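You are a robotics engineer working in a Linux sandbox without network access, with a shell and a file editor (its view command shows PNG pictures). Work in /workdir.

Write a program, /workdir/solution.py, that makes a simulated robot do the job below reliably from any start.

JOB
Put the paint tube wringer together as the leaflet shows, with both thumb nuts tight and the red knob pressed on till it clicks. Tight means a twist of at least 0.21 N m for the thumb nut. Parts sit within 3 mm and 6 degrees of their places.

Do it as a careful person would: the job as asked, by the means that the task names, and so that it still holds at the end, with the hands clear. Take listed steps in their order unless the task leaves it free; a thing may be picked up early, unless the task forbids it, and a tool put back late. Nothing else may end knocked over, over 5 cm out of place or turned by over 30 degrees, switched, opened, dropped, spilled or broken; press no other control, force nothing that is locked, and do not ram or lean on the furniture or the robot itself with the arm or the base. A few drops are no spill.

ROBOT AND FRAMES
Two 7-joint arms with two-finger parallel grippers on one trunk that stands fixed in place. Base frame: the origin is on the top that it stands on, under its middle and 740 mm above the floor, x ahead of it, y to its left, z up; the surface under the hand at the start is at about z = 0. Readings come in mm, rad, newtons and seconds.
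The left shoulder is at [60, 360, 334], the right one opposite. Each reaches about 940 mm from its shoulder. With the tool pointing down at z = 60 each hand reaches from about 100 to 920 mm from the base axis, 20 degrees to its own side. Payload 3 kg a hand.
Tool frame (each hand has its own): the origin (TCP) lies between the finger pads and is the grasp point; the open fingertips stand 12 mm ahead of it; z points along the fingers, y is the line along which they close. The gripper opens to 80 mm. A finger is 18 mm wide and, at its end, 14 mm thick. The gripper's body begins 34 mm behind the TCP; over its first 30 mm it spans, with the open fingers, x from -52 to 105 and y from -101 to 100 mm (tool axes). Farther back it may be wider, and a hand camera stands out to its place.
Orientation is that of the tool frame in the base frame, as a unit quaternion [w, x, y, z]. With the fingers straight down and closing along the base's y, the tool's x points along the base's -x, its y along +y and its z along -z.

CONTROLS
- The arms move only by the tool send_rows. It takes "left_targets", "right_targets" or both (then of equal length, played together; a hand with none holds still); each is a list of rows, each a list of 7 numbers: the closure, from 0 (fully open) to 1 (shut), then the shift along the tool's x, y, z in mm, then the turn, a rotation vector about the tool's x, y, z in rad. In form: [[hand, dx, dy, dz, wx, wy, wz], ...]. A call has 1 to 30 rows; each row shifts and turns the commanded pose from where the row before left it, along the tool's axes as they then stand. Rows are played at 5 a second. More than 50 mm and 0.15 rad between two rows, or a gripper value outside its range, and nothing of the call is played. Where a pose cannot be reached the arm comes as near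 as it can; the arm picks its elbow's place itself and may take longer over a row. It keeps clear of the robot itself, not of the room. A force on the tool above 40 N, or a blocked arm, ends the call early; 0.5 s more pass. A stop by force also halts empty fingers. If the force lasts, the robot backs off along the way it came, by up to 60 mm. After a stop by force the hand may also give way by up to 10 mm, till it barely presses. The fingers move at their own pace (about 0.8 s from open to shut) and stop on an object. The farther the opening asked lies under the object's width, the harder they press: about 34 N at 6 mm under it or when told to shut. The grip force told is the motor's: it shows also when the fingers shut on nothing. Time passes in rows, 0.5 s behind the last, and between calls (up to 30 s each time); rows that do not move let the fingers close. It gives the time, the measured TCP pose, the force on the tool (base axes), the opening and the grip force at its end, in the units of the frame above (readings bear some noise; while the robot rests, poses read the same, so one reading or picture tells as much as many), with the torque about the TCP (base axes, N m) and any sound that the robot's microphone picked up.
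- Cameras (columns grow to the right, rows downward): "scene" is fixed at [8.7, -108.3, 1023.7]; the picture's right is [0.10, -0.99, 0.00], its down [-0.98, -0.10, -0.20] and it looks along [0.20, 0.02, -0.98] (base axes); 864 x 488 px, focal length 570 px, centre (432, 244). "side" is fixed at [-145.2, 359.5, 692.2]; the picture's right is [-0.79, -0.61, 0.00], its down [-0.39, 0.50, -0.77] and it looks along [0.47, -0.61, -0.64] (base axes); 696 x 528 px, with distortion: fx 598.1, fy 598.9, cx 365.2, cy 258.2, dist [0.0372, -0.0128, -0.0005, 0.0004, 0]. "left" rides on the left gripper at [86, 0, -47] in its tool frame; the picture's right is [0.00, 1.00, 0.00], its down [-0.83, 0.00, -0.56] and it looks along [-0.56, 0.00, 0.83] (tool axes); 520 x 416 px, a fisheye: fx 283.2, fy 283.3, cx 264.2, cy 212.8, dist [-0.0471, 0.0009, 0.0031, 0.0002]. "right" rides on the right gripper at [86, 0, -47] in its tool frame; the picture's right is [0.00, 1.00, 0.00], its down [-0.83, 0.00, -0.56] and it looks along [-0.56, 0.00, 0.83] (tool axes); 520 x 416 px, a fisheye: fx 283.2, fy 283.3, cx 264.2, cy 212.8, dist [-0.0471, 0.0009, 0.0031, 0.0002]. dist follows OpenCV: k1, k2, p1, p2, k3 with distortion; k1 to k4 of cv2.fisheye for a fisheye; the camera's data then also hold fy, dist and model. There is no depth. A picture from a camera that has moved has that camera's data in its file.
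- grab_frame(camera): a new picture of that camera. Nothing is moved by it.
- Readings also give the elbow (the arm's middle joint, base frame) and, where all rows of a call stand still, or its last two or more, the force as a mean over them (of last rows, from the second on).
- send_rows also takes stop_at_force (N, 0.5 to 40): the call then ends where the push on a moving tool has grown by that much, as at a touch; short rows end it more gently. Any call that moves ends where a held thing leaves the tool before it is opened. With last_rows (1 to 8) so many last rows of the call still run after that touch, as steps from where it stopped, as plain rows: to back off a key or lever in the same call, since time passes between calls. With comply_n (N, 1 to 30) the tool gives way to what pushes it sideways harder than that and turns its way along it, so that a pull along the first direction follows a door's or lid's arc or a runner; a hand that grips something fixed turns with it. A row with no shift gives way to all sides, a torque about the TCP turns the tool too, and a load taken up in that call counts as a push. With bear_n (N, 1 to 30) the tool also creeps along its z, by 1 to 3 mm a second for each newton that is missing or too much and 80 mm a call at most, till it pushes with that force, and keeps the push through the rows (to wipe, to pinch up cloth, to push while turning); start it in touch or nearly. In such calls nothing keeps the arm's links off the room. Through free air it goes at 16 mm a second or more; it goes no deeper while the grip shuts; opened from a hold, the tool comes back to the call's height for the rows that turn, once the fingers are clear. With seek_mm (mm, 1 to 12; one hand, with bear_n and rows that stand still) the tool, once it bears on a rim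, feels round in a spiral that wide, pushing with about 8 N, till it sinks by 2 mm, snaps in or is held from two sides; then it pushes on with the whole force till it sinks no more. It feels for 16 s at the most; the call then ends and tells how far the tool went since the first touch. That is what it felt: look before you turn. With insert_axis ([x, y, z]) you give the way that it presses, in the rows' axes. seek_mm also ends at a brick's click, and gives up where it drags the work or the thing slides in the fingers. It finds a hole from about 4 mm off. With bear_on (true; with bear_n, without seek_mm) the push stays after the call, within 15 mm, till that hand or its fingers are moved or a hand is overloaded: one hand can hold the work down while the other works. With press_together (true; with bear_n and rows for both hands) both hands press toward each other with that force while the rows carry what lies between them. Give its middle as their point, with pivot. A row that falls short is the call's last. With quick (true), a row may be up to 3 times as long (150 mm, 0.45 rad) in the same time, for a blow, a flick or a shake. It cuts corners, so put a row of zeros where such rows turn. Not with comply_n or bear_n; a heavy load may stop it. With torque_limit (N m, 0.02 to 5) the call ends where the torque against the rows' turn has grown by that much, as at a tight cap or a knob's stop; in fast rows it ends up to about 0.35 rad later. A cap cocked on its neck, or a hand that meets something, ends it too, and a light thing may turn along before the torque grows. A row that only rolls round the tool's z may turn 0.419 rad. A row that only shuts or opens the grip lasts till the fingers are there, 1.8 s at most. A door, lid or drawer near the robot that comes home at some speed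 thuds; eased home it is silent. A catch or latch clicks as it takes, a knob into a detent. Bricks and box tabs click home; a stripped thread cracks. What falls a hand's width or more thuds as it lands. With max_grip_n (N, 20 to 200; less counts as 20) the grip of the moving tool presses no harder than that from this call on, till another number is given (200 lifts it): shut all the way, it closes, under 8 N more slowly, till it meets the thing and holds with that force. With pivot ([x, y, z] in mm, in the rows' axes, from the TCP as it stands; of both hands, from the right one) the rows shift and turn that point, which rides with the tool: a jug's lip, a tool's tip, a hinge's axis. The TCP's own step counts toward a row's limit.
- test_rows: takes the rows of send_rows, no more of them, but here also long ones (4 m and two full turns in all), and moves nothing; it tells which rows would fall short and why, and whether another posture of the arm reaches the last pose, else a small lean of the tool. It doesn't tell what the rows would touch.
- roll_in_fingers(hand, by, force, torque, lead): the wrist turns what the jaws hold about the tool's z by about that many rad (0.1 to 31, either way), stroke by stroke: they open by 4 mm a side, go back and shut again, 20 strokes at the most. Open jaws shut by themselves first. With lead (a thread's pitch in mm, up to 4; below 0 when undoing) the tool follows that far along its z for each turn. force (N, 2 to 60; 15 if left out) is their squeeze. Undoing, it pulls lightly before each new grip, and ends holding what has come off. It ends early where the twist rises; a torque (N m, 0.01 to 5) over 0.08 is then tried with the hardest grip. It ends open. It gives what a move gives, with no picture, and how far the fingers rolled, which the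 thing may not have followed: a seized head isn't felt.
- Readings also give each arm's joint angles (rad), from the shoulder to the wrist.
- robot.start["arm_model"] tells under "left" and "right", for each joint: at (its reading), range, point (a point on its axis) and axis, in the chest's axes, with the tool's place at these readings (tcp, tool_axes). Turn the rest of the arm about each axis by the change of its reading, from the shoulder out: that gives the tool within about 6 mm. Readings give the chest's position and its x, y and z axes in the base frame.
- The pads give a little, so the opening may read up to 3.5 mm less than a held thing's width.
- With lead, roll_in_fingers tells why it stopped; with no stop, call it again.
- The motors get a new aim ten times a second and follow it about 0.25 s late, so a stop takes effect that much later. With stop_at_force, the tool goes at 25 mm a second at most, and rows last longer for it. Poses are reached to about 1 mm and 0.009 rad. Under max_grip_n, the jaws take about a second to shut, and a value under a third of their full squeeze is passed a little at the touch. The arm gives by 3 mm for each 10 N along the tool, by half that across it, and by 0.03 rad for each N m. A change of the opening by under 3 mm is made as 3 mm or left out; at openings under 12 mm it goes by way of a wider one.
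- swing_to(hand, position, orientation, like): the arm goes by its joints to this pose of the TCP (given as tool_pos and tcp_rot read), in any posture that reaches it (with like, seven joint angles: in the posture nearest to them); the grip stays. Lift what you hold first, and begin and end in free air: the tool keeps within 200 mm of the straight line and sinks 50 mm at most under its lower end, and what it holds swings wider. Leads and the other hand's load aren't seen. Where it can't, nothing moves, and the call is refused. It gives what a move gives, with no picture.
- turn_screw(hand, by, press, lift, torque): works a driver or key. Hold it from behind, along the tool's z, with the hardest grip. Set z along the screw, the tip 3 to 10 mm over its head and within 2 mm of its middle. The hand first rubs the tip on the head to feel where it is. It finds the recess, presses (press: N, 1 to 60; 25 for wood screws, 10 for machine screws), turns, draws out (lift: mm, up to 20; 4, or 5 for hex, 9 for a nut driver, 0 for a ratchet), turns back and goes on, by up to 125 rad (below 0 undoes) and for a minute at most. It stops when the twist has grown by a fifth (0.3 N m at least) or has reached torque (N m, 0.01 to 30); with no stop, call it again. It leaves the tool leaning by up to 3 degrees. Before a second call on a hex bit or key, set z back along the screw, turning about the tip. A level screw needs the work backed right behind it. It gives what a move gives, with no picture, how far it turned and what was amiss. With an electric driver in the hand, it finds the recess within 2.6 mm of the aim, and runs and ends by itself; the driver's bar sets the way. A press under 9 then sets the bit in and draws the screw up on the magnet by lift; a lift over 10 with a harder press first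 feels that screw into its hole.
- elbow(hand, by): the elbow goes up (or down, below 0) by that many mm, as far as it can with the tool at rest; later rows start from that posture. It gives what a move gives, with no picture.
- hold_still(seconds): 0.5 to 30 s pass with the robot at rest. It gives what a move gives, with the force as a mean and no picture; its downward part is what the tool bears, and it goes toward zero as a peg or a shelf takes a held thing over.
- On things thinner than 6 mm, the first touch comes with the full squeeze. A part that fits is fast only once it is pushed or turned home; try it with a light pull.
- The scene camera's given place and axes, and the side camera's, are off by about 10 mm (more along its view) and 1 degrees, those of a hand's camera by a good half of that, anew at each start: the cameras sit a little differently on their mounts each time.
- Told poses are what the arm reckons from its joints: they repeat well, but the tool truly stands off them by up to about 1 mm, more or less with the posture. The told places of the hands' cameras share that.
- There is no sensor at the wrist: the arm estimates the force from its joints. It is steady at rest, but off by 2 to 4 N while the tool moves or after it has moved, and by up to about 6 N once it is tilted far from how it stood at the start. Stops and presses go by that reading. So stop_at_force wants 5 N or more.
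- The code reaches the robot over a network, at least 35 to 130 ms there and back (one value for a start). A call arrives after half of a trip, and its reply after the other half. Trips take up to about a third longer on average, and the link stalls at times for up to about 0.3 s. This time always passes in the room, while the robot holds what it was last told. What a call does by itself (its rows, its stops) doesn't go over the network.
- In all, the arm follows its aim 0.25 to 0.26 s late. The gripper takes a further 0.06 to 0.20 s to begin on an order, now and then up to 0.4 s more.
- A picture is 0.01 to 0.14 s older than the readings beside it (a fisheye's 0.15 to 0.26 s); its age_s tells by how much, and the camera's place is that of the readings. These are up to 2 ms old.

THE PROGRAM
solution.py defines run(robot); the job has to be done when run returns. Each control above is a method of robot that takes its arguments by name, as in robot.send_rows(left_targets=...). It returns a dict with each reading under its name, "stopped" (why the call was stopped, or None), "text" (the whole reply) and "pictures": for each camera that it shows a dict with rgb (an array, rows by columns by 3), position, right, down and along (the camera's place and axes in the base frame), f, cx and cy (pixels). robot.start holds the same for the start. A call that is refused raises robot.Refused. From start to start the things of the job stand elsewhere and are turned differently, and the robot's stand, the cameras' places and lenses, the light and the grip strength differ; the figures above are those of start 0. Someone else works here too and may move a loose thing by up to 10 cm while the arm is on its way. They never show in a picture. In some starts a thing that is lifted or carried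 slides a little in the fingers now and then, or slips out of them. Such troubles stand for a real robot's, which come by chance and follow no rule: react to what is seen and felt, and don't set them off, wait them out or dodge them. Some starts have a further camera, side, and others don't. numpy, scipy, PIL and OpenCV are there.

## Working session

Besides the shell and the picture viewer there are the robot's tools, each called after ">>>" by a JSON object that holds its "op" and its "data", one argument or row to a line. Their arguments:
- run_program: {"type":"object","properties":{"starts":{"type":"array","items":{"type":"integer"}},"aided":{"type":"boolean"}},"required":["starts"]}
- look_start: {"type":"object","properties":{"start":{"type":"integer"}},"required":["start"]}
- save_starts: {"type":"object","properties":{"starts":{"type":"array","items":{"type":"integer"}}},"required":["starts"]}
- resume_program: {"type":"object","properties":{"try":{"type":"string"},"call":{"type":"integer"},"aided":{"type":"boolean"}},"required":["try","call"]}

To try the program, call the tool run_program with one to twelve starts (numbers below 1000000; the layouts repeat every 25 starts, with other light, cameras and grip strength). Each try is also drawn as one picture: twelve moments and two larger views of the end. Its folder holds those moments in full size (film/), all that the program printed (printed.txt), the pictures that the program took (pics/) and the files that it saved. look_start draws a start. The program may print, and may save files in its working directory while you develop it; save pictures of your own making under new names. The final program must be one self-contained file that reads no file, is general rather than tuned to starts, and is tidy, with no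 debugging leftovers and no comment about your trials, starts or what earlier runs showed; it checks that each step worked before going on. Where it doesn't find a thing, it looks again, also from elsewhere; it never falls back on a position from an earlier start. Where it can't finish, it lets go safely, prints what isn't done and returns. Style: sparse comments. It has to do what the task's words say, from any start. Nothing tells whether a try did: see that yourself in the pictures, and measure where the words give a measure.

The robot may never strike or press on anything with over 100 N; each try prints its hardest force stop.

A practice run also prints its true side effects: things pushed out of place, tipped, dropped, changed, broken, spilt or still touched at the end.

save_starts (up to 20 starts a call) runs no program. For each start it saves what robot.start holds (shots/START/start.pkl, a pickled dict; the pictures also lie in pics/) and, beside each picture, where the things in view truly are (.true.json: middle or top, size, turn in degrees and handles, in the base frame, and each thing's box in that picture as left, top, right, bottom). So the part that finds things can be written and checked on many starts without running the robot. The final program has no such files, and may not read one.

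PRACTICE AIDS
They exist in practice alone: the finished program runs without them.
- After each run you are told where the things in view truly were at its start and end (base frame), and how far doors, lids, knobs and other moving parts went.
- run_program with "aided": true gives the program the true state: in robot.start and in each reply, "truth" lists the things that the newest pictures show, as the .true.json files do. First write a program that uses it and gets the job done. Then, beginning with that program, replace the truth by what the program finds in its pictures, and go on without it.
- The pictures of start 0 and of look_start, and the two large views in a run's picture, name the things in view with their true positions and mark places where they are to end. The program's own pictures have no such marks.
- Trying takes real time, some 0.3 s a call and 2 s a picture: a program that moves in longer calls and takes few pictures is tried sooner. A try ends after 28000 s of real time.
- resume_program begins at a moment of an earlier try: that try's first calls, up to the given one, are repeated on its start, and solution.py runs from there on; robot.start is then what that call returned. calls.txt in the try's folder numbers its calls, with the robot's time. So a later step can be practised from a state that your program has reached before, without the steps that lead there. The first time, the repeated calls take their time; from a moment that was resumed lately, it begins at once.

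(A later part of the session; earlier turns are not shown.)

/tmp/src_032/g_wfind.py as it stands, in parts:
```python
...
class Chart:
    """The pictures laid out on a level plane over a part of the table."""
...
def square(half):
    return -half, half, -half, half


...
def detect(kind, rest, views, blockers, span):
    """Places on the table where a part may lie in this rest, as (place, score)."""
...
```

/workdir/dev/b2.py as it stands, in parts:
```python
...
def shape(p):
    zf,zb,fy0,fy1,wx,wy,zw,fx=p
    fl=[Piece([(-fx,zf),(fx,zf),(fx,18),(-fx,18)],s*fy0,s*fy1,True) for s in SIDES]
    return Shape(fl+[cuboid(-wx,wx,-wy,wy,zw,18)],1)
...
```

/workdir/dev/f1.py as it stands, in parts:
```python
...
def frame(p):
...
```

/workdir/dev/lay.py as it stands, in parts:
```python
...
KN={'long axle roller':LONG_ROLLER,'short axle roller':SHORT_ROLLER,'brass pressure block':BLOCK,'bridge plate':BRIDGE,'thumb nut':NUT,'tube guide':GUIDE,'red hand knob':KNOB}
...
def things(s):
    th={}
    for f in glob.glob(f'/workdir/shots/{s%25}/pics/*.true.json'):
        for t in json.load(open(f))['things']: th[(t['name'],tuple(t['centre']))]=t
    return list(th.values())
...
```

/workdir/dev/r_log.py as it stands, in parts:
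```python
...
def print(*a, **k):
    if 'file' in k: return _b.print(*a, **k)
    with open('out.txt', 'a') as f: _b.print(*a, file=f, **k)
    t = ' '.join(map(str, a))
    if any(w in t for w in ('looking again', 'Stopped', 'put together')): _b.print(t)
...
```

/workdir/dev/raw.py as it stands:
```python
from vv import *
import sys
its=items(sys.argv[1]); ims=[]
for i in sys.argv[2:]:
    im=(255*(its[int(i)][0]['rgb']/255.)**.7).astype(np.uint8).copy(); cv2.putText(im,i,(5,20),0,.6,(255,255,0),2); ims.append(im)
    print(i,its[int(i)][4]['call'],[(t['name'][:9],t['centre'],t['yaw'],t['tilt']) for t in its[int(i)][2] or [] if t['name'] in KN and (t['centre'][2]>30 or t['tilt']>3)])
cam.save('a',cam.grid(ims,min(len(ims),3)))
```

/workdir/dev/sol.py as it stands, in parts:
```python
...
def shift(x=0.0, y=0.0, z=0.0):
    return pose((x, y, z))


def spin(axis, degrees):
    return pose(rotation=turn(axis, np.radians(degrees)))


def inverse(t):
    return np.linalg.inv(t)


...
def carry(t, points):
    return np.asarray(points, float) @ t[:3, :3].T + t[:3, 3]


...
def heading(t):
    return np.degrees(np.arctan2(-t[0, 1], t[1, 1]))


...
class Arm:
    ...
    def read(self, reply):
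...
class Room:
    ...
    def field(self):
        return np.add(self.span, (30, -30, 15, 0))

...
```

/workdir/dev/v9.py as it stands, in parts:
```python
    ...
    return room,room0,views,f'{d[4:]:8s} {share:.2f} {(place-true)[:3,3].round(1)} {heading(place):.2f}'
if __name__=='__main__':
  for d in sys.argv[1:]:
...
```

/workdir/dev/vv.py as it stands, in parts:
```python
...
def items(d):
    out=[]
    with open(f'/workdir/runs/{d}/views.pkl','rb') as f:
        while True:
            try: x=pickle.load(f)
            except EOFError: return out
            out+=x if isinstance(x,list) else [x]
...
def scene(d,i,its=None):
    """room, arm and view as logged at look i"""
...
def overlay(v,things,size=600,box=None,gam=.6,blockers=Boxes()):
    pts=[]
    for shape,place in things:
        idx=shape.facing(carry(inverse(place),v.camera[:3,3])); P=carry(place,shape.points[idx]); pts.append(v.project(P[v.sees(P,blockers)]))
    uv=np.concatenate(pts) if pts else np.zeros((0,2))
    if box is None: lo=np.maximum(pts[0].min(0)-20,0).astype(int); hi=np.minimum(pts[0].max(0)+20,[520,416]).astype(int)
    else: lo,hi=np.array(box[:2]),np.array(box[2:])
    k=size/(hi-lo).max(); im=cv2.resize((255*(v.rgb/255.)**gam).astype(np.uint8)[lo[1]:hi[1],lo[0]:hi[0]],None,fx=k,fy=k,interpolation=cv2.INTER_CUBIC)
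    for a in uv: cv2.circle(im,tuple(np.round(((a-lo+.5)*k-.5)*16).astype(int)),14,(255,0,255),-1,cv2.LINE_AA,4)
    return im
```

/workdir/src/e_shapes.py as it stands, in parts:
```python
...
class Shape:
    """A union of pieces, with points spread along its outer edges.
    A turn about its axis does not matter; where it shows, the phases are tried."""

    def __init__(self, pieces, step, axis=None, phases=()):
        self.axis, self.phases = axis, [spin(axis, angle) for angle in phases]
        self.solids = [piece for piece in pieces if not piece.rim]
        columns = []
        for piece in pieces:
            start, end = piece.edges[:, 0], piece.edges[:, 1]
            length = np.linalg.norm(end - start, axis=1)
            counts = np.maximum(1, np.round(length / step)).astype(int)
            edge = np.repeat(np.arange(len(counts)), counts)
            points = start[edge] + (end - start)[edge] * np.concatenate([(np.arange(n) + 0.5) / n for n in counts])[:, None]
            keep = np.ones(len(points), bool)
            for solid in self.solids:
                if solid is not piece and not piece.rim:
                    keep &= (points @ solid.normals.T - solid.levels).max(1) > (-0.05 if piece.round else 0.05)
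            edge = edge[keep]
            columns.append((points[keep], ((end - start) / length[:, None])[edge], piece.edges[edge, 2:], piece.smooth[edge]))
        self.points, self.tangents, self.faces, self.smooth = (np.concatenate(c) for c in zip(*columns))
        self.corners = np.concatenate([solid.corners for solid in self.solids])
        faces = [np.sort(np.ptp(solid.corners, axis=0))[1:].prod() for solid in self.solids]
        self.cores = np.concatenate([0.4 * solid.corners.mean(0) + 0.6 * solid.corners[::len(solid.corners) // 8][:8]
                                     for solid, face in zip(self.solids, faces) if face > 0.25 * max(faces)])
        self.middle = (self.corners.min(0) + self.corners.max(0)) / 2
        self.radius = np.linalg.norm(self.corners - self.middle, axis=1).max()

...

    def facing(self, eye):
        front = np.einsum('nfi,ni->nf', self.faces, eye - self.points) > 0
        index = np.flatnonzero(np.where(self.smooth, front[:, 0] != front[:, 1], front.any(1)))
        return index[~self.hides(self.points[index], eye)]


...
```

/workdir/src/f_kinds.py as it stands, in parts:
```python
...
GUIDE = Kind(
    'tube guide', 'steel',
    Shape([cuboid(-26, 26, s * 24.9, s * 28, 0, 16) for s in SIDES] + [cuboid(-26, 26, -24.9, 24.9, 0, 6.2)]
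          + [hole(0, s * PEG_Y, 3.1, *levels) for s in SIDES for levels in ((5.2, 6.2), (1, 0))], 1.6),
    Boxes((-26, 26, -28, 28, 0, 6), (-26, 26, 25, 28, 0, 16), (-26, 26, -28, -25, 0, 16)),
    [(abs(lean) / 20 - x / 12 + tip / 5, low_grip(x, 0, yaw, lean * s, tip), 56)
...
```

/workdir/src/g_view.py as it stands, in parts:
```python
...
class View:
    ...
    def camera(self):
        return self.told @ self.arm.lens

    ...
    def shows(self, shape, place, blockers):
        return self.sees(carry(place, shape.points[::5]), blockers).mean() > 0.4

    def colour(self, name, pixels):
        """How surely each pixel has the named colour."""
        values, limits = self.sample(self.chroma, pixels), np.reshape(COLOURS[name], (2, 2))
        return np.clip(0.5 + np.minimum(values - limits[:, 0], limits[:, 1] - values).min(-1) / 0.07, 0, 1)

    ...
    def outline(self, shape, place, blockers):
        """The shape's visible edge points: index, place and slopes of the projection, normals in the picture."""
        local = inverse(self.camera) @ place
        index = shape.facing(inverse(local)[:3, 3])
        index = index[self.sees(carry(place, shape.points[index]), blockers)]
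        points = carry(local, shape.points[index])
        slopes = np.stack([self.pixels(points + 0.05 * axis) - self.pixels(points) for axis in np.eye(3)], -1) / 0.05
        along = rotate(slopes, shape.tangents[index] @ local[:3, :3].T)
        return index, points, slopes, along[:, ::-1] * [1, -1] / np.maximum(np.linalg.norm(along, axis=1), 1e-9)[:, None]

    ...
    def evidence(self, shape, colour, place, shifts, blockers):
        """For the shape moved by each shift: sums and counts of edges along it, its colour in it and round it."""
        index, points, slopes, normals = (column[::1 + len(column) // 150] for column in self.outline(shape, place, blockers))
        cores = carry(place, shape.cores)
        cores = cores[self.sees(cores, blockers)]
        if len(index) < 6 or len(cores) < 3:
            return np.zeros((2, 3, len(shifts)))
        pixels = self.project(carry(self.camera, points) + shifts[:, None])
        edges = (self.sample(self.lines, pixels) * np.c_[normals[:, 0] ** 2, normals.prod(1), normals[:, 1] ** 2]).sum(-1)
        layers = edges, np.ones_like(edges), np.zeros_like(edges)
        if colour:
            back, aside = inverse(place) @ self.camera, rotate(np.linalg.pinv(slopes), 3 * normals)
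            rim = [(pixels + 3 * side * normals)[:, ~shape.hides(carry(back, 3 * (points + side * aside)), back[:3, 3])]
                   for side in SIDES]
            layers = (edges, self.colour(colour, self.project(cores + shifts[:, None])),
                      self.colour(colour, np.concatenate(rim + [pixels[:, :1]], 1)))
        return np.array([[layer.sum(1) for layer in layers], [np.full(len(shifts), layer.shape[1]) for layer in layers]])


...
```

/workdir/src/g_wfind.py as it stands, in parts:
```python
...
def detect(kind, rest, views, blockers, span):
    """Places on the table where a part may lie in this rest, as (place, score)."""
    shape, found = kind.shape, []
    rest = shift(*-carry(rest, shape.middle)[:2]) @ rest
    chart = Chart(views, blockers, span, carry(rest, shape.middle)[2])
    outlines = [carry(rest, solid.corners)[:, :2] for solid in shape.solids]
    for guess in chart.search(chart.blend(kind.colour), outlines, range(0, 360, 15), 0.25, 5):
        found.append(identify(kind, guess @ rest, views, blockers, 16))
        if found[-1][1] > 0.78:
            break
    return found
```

```bash
cd /workdir/dev; python3 raw.py 035_start3 119 121 122 133 134 135 | cut -c1-100 >/dev/null; cp ../out/a.png ../out/b.png; python3 raw.py 035_start8 153 154 155 156 175 176 | cut -c1-60; python3 - <<'E'
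from vv import *
for d,I in (('035_start3',(118,119,120,121,133)),('035_start8',(128,129,130,143,153,154))):
    its=items(d)
    for i in I: print(d,i,[t for t in its[i][2] if 'guide' in t['name']])
E
```

```text
153 1031 [('long axle', [310.0, -260.0, 44.0], 0.0, 90), ('s
154 1035 [('long axle', [310.0, -260.0, 44.0], 0.0, 90), ('s
155 1042 [('long axle', [310.0, -260.0, 44.0], 0.0, 90), ('s
156 1050 [('long axle', [310.0, -260.0, 44.0], 0.0, 90), ('s
175 1144 [('long axle', [310.0, -260.0, 44.0], 0.0, 90), ('s
176 1147 [('long axle', [310.0, -260.0, 44.0], 0.0, 90), ('s
035_start3 118 [{'name': 'tube guide', 'centre': [398.0, -283.0, 8.0], 'size': [56.0, 52.0, 16.0], 'yaw': 71.0, 'tilt': 0, 'foot_top_z': [0.0, 16.0]}]
035_start3 119 [{'name': 'tube guide', 'centre': [241.0, -250.0, 36.0], 'size': [56.0, 52.0, 16.0], 'yaw': -89.0, 'tilt': 90, 'foot_top_z': [10.0, 62.0]}]
035_start3 120 [{'name': 'tube guide', 'centre': [241.0, -250.0, 36.0], 'size': [56.0, 52.0, 16.0], 'yaw': -89.0, 'tilt': 90, 'foot_top_z': [10.0, 62.0]}]
035_start3 121 [{'name': 'tube guide', 'centre': [241.0, -250.0, 36.0], 'size': [56.0, 52.0, 16.0], 'yaw': -89.0, 'tilt': 90, 'foot_top_z': [10.0, 62.0]}]
035_start3 133 [{'name': 'tube guide', 'centre': [241.0, -250.0, 36.0], 'size': [56.0, 52.0, 16.0], 'yaw': -89.0, 'tilt': 90, 'foot_top_z': [10.0, 62.0]}]
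035_start8 128 [{'name': 'tube guide', 'centre': [376.0, -421.0, 8.0], 'size': [56.0, 52.0, 16.0], 'yaw': -150.0, 'tilt': 0, 'foot_top_z': [0.0, 16.0]}]
035_start8 129 [{'name': 'tube guide', 'centre': [198.0, -243.0, 8.0], 'size': [56.0, 52.0, 16.0], 'yaw': -93.0, 'tilt': 180, 'foot_top_z': [0.0, 16.0]}]
035_start8 130 [{'name': 'tube guide', 'centre': [198.0, -243.0, 8.0], 'size': [56.0, 52.0, 16.0], 'yaw': -93.0, 'tilt': 180, 'foot_top_z': [0.0, 16.0]}]
035_start8 143 [{'name': 'tube guide', 'centre': [374.0, -422.0, 8.0], 'size': [56.0, 52.0, 16.0], 'yaw': 150.0, 'tilt': 180, 'foot_top_z': [0.0, 16.0]}]
035_start8 153 [{'name': 'tube guide', 'centre': [370.0, -414.0, 26.0], 'size': [56.0, 52.0, 16.0], 'yaw': 30.0, 'tilt': 90, 'foot_top_z': [0.0, 52.0]}]
035_start8 154 [{'name': 'tube guide', 'centre': [370.0, -414.0, 26.0], 'size': [56.0, 52.0, 16.0], 'yaw': 30.0, 'tilt': 90, 'foot_top_z': [0.0, 52.0]}]
```

View /workdir/out/b.png

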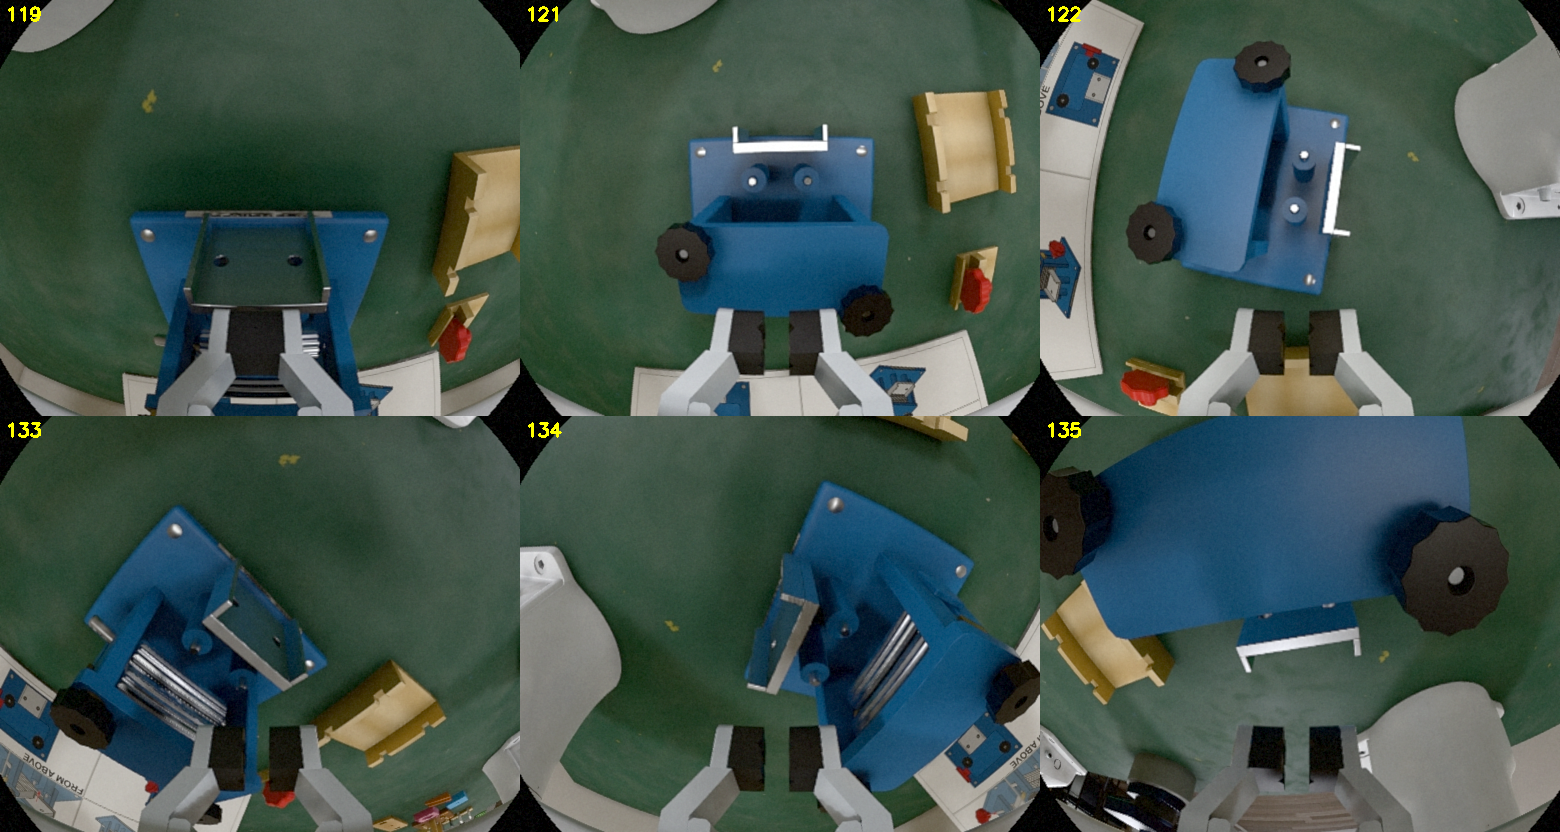

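View /workdir/out/a.png

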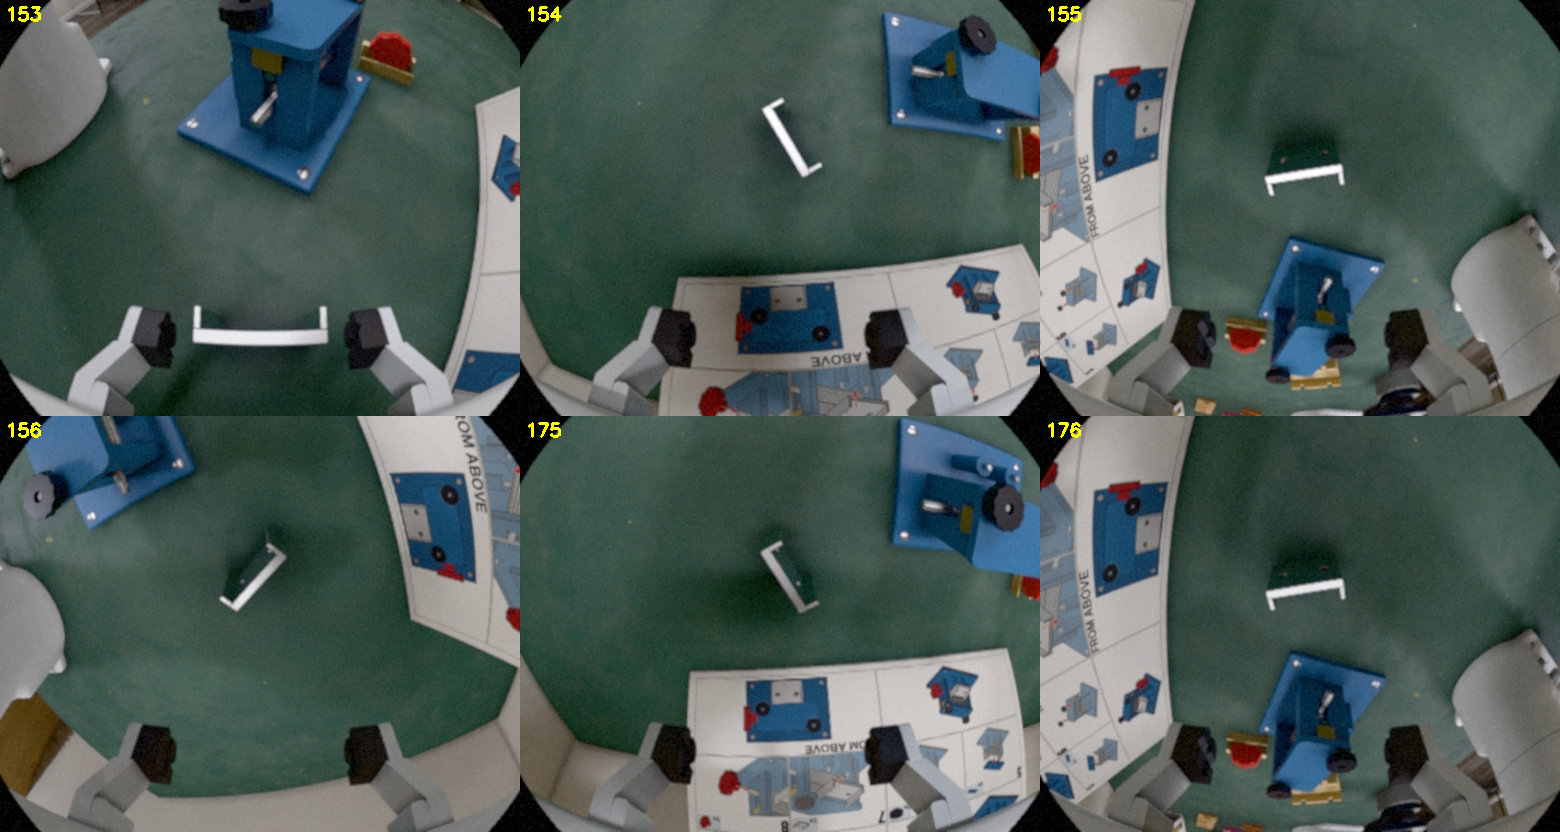

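```bash
cd /workdir; ls runs | wc -l; for r in runs/0[0-3]*; do [ -f $r/out.txt ] || continue; case $r in *035*) continue;; esac; x=$(grep -h "slipped out of the fingers; looking\|left the tool.*looking" $r/out.txt | sed 's/.*the \(.*\) slipped.*/\1/' | cut -c1-20 | tr '\n' ','); echo -n "${r#runs/}[$x] "; done; echo
```

```text
76
028_start0[] 028_start12[brass block,] 029_start1[] 029_start11[] 029_start12[brass block,] 030_start10[bridge plate,bridge plate,] 030_start11[] 030_start7[] 030_start9[#11 the right arm wa,brass block,] 031_start10[] 031_start11[] 031_start13[] 031_start16[] 031_start18[] 031_start21[] 031_start6[] 031_start9[] 032_start14[R the right arm was ,] 032_start16[] 032_start2[] 032_start21[the right arm was st,] 032_start3[] 032_start4[bridge plate,bridge plate,] 032_start5[] 032_start8[] 033_start21[] 034_start15[] 034_start17[] 034_start19[] 034_start20[] 034_start21[tube guide,] 034_start22[] 034_start23[] 034_start24[] 034_start4[bridge plate,] 034_start8[] 
```

```bash
cd /workdir; for r in 028_start12 029_start12 030_start10 030_start9 032_start14 032_start21 032_start4 034_start21 034_start4; do echo "== $r"; grep -n "left the tool" runs/$r/log.txt | cut -d: -f1 | while read n; do sed -n "$((n-1))p" runs/$r/log.txt | cut -c1-50; sed -n "${n}p" runs/$r/log.txt | grep -o "tool_pos: [^|]*" | head -1; done; grep -B3 -A3 "slipped out of the fingers; looking\|left the tool.*looking" runs/$r/out.txt | cut -c1-170; done
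```

```text
== 028_start12
174 swing_to ation': [0.022608434355220926, 0.9699
tool_pos: [301.0, -526.6, 200.2] 
  above: 0.91 [-1.92 -0.05 -0.02  0.   -0.   -0.  ]
#27   down: 0.89 [-0.66  0.24  0.68 -0.   -0.    0.  ]
< thud @174>   the right arm was stopped: stopped (right hand): the held thing left the tool; the commanded pose is now the measured one
the brass block slipped out of the fingers; looking again
[recover call 174] #28 #29 #30 brass block [(0.76, 315.0, -675.0), (0.74, 317.0, -668.0), (0.68, 316.0, -676.0)]
#31 #32   examined [0.68, 0.69, 0.56]
#33 brass block right shift 28.4 at 350.0
== 029_start12
148 send_rows 4774, 2.742315078612943e-05, 0.00015
tool_pos: [158.0, -611.2, 53.8] 
[step 2 call 130 cpu 89] #20 brass block right direct 5.4 at 241.4
  above: 0.91 [ 0.41  2.38  0.03  0.   -0.   -0.02]
#21   down: 0.90 [-0.18 -0.24  0.93  0.   -0.   -0.01]
the brass block slipped out of the fingers; looking again
[recover call 149] #22 #23 #24 brass block [(0.81, 156.0, -613.0), (0.79, 156.0, -613.0), (0.74, 164.0, -609.0)]
#25 #26 #27   examined [0.8, 0.61, 0.61, 0.59]
#28 brass block right direct 5.5 at 329.1
== 030_start10
243 swing_to ientation': [-0.011902219493132419, 0
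tool_pos: [364.8, -342.8, 149.8] 
293 send_rows 67866, 0.0007716801231232189, 0.0004
tool_pos: [380.6, -362.7, 60.3] 
  above: 0.98 [-0.28  0.75  0.16  0.    0.   -0.  ]
#36   down: 0.95 [ 0.14 -0.33  0.76  0.    0.   -0.  ]
< thud @243>   the right arm was stopped: stopped (right hand): the held thing left the tool; the commanded pose is now the measured one
the bridge plate slipped out of the fingers; looking again
[recover call 243] #37 #38 #39 bridge plate [(0.98, 364.0, -365.0), (0.91, 364.0, -365.0), (0.49, 329.0, -226.0)]
#40 #41 #42   examined [0.94, 0.3, 0.88]
#43 bridge plate right direct 5.3 at 458.9
  above: 1.00 [ 0.19  0.07  0.05 -0.    0.   -0.  ]
#44   down: 0.99 [ 0.06 -0.01  0.3  -0.    0.   -0.  ]
the bridge plate slipped out of the fingers; looking again
[recover call 294] #45 #46 #47 bridge plate [(0.95, 366.0, -365.0), (0.88, 366.0, -365.0), (0.75, 288.0, -249.0)]
#48 #49 #50   examined [0.95, 0.29, 0.88]
#51 bridge plate right direct 5.3 at 579.3
== 030_start9
68 swing_to ientation': [0.001507491808491067, 0.9
tool_pos: [227.5, -411.0, 94.0] 
223 swing_to 'orientation': [-0.2989976899353123, 
tool_pos: [383.1, -607.3, 197.4] 
hemmed thumb nut 20.5 15.5
#10 thumb nut right shift 15.5 at 119.9
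  above: 0.74 [ 1.   -0.06  0.01  0.   -0.    0.  ]
#11 the right arm was stopped: stopped (right hand): the held thing left the tool; the commanded pose is now the measured one; looking again
[recover call 68] #12 #13 #14 thumb nut [(0.89, 220.0, -402.0), (0.7, 273.0, -722.0), (0.67, 219.0, -401.0)]
#15 #16 #17   examined [0.78, 0.43, 0.57, 0.55, 0.36, 0.47]
hemmed thumb nut 19.0 []
--
  above: 0.94 [ 1.21  1.16  0.04 -0.   -0.    0.02]
#32   down: 0.94 [-0.37  0.13  1.34  0.   -0.01 -0.01]
< thud @223>   the right arm was stopped: stopped (right hand): the held thing left the tool; the commanded pose is now the measured one
the brass block slipped out of the fingers; looking again
[recover call 223] #33 #34 #35 brass block [(0.8, 418.0, -170.0), (0.79, 372.0, -160.0), (0.79, 427.0, -170.0)]
#36 #37 #38   examined [0.53, 0.54, 0.7, 0.44]
#39 brass block right shift 14.6 at 442.0
== 032_start14
69 swing_to 63964], 'orientation': [-0.19038051766
tool_pos: [202.6, -209.0, 147.5] 
#10 tube guide right shift 16.4 at 113.9
  above: 0.93 [ 0.69  0.25 -0.01  0.   -0.   -0.  ]
#11   down: 0.84 [-0.02 -0.37 -0.1   0.   -0.   -0.  ]
R the right arm was stopped: stopped (right hand): the held thing left the tool; the commanded pose is now the measured one; looking again
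[recover call 69] #12 #13 #14   gone: red knob 0.85
red knob [(0.85, 413.0, -43.0)]
tube guide [(0.84, 205.0, -184.0), (0.74, 206.0, -184.0), (0.49, 72.0, -287.0)]
== 032_start21
358 swing_to rientation': [-0.002857182592596813, 
tool_pos: [217.9, -634.9, 70.5] 
[step 4 call 336 cpu 111] #49 bridge plate right shift 14.1 at 545.6
  above: 0.95 [-0.3   0.06  0.08 -0.    0.   -0.  ]
#50   down: 0.90 [ 0.12  0.08  0.62 -0.   -0.   -0.  ]
the right arm was stopped: stopped (right hand): the held thing left the tool; the commanded pose is now the measured one; looking again
[recover call 358] #51 #52 #53 bridge plate [(0.92, 227.0, -641.0), (0.85, 227.0, -641.0), (0.49, 198.0, -444.0)]
#54 #55 #56   examined [0.97, 0.29, 0.92]
#57 bridge plate right direct 5.7 at 651.9
== 032_start4
293 swing_to 254], 'orientation': [-0.011018548806
tool_pos: [249.6, -554.7, 143.2] 
345 send_rows 58741736, 0.0043435895839028845, 0.0
tool_pos: [310.6, -352.3, 129.5] 
  above: 0.96 [ 0.57 -1.17  0.29 -0.   -0.   -0.  ]
#38   down: 0.94 [-0.24 -0.55  0.7   0.   -0.    0.  ]
  the right arm was stopped: stopped (right hand): the held thing left the tool; the commanded pose is now the measured one
the bridge plate slipped out of the fingers; looking again
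[recover call 293] #39 #40 #41 bridge plate [(0.94, 252.0, -556.0), (0.86, 252.0, -556.0), (0.54, 305.0, -425.0)]
#42 #43 #44   examined [0.98, 0.31, 0.92]
#45 bridge plate right direct 6.4 at 544.0
--
#46   down: 0.92 [ 0.04 -0.19  0.34  0.    0.   -0.  ]
#47   in hand: 0.95/0.95 [-0.4  0.9 -0. ] [-0.2 -0.4 -0.1]  frame: 0.77 [0.1 0.  0.1]
#48   the bridge plate slipped out of the fingers
the bridge plate slipped out of the fingers; looking again
[recover call 347] #49 #50 #51 bridge plate [(0.46, 272.0, -384.0), (0.41, 332.0, -411.0), (0.39, 328.0, -412.0)]
#52 #53 #54   examined [0.0, 0.27, 0.0, 0.25, 0.23, 0.37]
#55 #56 #57   examined [0.0, 0.0, 0.0, 0.59, 0.39, 0.59]
== 034_start21
528 swing_to orientation': [0.1505856859256356, 0.
tool_pos: [310.6, -594.3, 102.0] 
  above: 0.90 [-0.1   0.11  0.13  0.    0.    0.  ]
#74   down: 0.85 [ 0.26  0.1   0.66  0.    0.   -0.01]
  [no way] True   [no way] True   [no way] True   the right arm was stopped: stopped (right hand): the held thing left the tool; the commanded pose is now the measured on
the tube guide slipped out of the fingers; looking again
[recover call 528] #75 #76 #77 tube guide [(0.87, 322.0, -617.0), (0.72, 321.0, -617.0), (0.46, 413.0, -605.0)]
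#78 #79 #80   examined [0.81, 0.31, 0.35, 0.68]
#81 tube guide right shift 12.7 at 1277.1
== 034_start4
264 swing_to 165], 'orientation': [-0.036499387824
tool_pos: [268.7, -492.9, 149.8] 
  above: 0.97 [ 0.84 -0.57  0.32 -0.   -0.   -0.  ]
#35   down: 0.93 [ 0.01 -0.57  0.82 -0.    0.    0.  ]
< thud @264>   the right arm was stopped: stopped (right hand): the held thing left the tool; the commanded pose is now the measured one
the bridge plate slipped out of the fingers; looking again
[recover call 264] #36 #37 #38 bridge plate [(0.83, 265.0, -493.0), (0.75, 265.0, -493.0), (0.53, 285.0, -348.0)]
#39 #40 #41   examined [0.93, 0.32, 0.87]
#42 bridge plate right direct 6.3 at 504.8
```

```bash
cd /workdir; cp -r src /tmp/src_035; python3 - <<'E'
import re
def sub(p,a,b,n=1):
    s=open(p).read(); assert s.count(a)>=1,(p,a); open(p,'w').write(s.replace(a,b) if n==0 else s.replace(a,b,n))
p='src/e_shapes.py'
sub(p,'''    A turn about its axis does not matter; where it shows, the phases are tried."""

    def __init__(self, pieces, step, axis=None, phases=()):
        self.axis, self.phases = axis, [spin(axis, angle) for angle in phases]
''','''    A turn about its axis does not matter; where it shows, the phases are tried.
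    A polished shape that stands on edge mirrors the table, and only its top shows."""

    def __init__(self, pieces, step, axis=None, phases=(), polished=False):
        self.axis, self.phases, self.polished = axis, [spin(axis, angle) for angle in phases], polished
''')
sub(p,'''        self.cores = np.concatenate([0.4 * solid.corners.mean(0) + 0.6 * solid.corners[::len(solid.corners) // 8][:8]
                                     for solid, face in zip(self.solids, faces) if face > 0.25 * max(faces)])
''','''        self.inner = np.concatenate([0.4 * solid.corners.mean(0) + 0.6 * solid.corners[::len(solid.corners) // 8][:8]
                                     for solid, face in zip(self.solids, faces) if face > 0.25 * max(faces)])
''')
sub(p,'''    def facing(self, eye):
        front = np.einsum('nfi,ni->nf', self.faces, eye - self.points) > 0
''','''    def on_edge(self, up):
        return self.polished and abs(up[2]) < 0.5

    def cores(self, up):
        """Points that are sure to show the shape's colour."""
        if not self.on_edge(up):
            return self.inner
        up = np.round(up)
        tops = [solid.corners[solid.corners @ up > (self.corners @ up).max() - 1] for solid in self.solids]
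        return np.concatenate([np.linspace(top.mean(0), 0.4 * top.mean(0) + 0.6 * top, 3).reshape(-1, 3)
                               for top in tops if len(top) == 4]) if np.abs(up).sum() == 1 else self.inner

    def facing(self, eye, up):
        front = np.einsum('nfi,ni->nf', self.faces, eye - self.points) > 0
        if self.on_edge(up):
            front &= self.faces @ up > 0.5
''')
p='src/g_view.py'
sub(p,"index = shape.facing(inverse(local)[:3, 3])","index = shape.facing(inverse(local)[:3, 3], place[2, :3])")
sub(p,"cores = carry(place, shape.cores)","cores = carry(place, shape.cores(place[2, :3]))")
sub('src/f_kinds.py',"for levels in ((5.2, 6.2), (1, 0))], 1.6),","for levels in ((5.2, 6.2), (1, 0))], 1.6, polished=True),")
sub('src/g_wfind.py',"chart = Chart(views, blockers, span, carry(rest, shape.middle)[2])","chart = Chart(views, blockers, span, carry(rest, shape.cores(rest[2, :3]))[:, 2].mean())")
sub('dev/vv.py',"shape.facing(carry(inverse(place),v.camera[:3,3]))","shape.facing(carry(inverse(place),v.camera[:3,3]),place[2,:3])")
E
dev/res.sh; cd dev; cat lay.py | head -40; cat > g1.py <<'E'
from vv import *
import sys
np.set_printoptions(suppress=True,linewidth=200)
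def test(d,I,kind,floors=(0,),span=None):
    its=items(d); room,A,v=scene(d,I[-1],its); views=[]
    for i in I:
        r,a,v=scene(d,i,its); v.arm=A; views.append(v)
    print(d,I,[(t['centre'],t['yaw'],t['tilt']) for t in its[I[0]][2] if KN.get(t['name']) is kind])
    for h in floors:
        for st,rest in kind.rests:
            f=detect(kind,shift(z=h)@rest,views,room.things(),room.field() if h==0 else np.repeat(room.frame[:2,3],2)+square(100))
            f.sort(key=lambda r:-r[1]); print('  ',h,st,[(round(float(s),2),carry(p,kind.shape.middle).round().tolist(),round(heading(p))) for p,s in f[:2]])
if __name__=='__main__':
    test('035_start8',[154,155,156],GUIDE); test('035_start8',list(range(163,169)),GUIDE); test('035_start8',[144,145,146],GUIDE)
    test('035_start3',[124,125,126],GUIDE,(0,8.4)); test('035_start3',[133,134,135],GUIDE,(0,8.4))
E
python3 g1.py
```

```text
import json,glob,pickle,types
from sol import *
np.set_printoptions(precision=2,suppress=True,linewidth=200)
FR={0:(300,-150),1:(305,-355),2:(294,-246),3:(274,-264),4:(295,-343),5:(296.4,-249.5),6:(302,-372),7:(300,-176),8:(293,-245),9:(296,-360),10:(304,-240),11:(282,-406),12:(293,-351),13:(286,-266),14:(296,-246),15:(300,-359),16:(300,-349),17:(305,-360),18:(300,-230),19:(286,-330),20:(273,-247),21:(247,-405),22:(269,-145),23:(308,-354),24:(290,-384)}
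KN={'long axle roller':LONG_ROLLER,'short axle roller':SHORT_ROLLER,'brass pressure block':BLOCK,'bridge plate':BRIDGE,'thumb nut':NUT,'tube guide':GUIDE,'red hand knob':KNOB}
def from_truth(t):
    k=KN[t['name']]; x,y,z=t['centre']
    if 'roller' in k.name: return k,shift(x,y,z)@spin(EZ,t['yaw'])@shift(y=9.5 if k is LONG_ROLLER else 0)
    if k is KNOB: return k,shift(x,y,z)@spin(EZ,t['yaw']-90)@shift(y=-1)
    return k,shift(x,y,z-t['size'][2]/2)@spin(EZ,t['yaw']-90)
def things(s):
    th={}
    for f in glob.glob(f'/workdir/shots/{s%25}/pics/*.true.json'):
        for t in json.load(open(f))['things']: th[(t['name'],tuple(t['centre']))]=t
    return list(th.values())
def layout(s):
    d=pickle.load(open(f'/workdir/shots/{s}/start.pkl','rb')); rb=types.SimpleNamespace(start=d)
    arms=[Arm(rb,'right'),Arm(rb,'left')]; room=Room(arms)
    room.frame=shift(260 if s==21 else 310,-350 if s==24 else min((-150,-250,-350,-400),key=lambda y:abs(y-FR[s][1]))); room.span=(-80,740,-780 if s in(0,7,22) else -880 if FR[s][1]>-300 else -980,200)
    room.leaflet=shift(480,-330); room.surveyed=True
    for t in things(s):
        if t['name'] in KN:
            k,p=from_truth(t); room.parts.append(Part(k,p))
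            if k is KNOB: room.chock=p
            if k is SHORT_ROLLER: room.cradle=p@shift(28)
        elif t['name']=='wringer leaflet': room.leaflet=shift(*t['centre'][:2])@spin(EZ,t['yaw']+90)@shift(-96)
    return room
def park(arm):
    T=shift(400,250,400)@HAND_DOWN if arm.side=='left' else shift(330,-600,330)@spin(EZ,-40)@HAND_DOWN
    q=arm.chain.postures(T); arm.q=q[np.argmin(np.abs(q[:,2])+np.abs(q[:,4]))]; arm.tool=T
035_start8 [154, 155, 156] [([370.0, -414.0, 26.0], 30.0, 90)]
   0 0 [(0.31, [145.0, -285.0, 8.0], -107), (0.3, [118.0, -273.0, 8.0], 76)]
   0 1 [(0.77, [371.0, -414.0, 26.0], 120), (0.61, [42.0, 119.0, 26.0], -132)]
   0 1 [(0.61, [95.0, 95.0, 28.0], -67), (0.56, [372.0, -414.0, 28.0], 31)]
   0 2 [(0.25, [146.0, -288.0, 8.0], -115), (0.23, [13.0, -212.0, 8.0], 168)]
035_start8 [163, 164, 165, 166, 167, 168] [([370.0, -414.0, 26.0], 30.0, 90)]
   0 0 []
   0 1 [(0.62, [371.0, -415.0, 26.0], 120), (0.45, [-50.0, 103.0, 26.0], 180)]
   0 1 [(0.66, [371.0, -414.0, 28.0], -113), (0.47, [660.0, -68.0, 28.0], 41)]
   0 2 []
035_start8 [144, 145, 146] [([374.0, -422.0, 8.0], 150.0, 180)]
   0 0 [(0.61, [374.0, -422.0, 8.0], -120), (0.49, [381.0, -424.0, 8.0], -30)]
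   0 1 [(0.63, [94.0, 105.0, 26.0], 69), (0.41, [645.0, 70.0, 26.0], 10)]
   0 1 [(0.74, [54.0, -26.0, 28.0], 26), (0.63, [55.0, 109.0, 28.0], -51)]
   0 2 [(0.85, [374.0, -422.0, 8.0], 60)]
035_start3 [124, 125, 126] [([241.0, -250.0, 36.0], -89.0, 90)]
   0 0 [(0.33, [214.0, -94.0, 8.0], -168), (0.19, [259.0, -95.0, 8.0], -83)]
   0 1 [(0.56, [243.0, -254.0, 26.0], -179), (0.39, [19.0, -278.0, 26.0], -101)]
   0 1 [(0.47, [472.0, -370.0, 28.0], 105), (0.47, [-17.0, -156.0, 28.0], 5)]
   0 2 [(0.48, [4.0, -865.0, 8.0], -107), (0.36, [215.0, -95.0, 8.0], 13)]
   8.4 0 []
   8.4 1 [(0.95, [241.0, -250.0, 35.0], -179)]
   8.4 1 [(0.59, [294.0, -247.0, 36.0], -119), (0.48, [246.0, -250.0, 36.0], 87)]
   8.4 2 []
035_start3 [133, 134, 135] [([241.0, -250.0, 36.0], -89.0, 90)]
   0 0 []
   0 1 [(0.52, [140.0, 157.0, 26.0], -172), (0.01, [-37.0, -520.0, 26.0], 13)]
   0 1 [(0.72, [401.0, -332.0, 28.0], 97), (0.55, [137.0, 127.0, 28.0], -128)]
   0 2 [(0.18, [87.0, -833.0, 8.0], -89)]
   8.4 0 []
   8.4 1 [(0.91, [241.0, -250.0, 35.0], -179)]
   8.4 1 [(0.74, [384.0, -325.0, 36.0], -64), (0.71, [385.0, -331.0, 36.0], 46)]
   8.4 2 []
```

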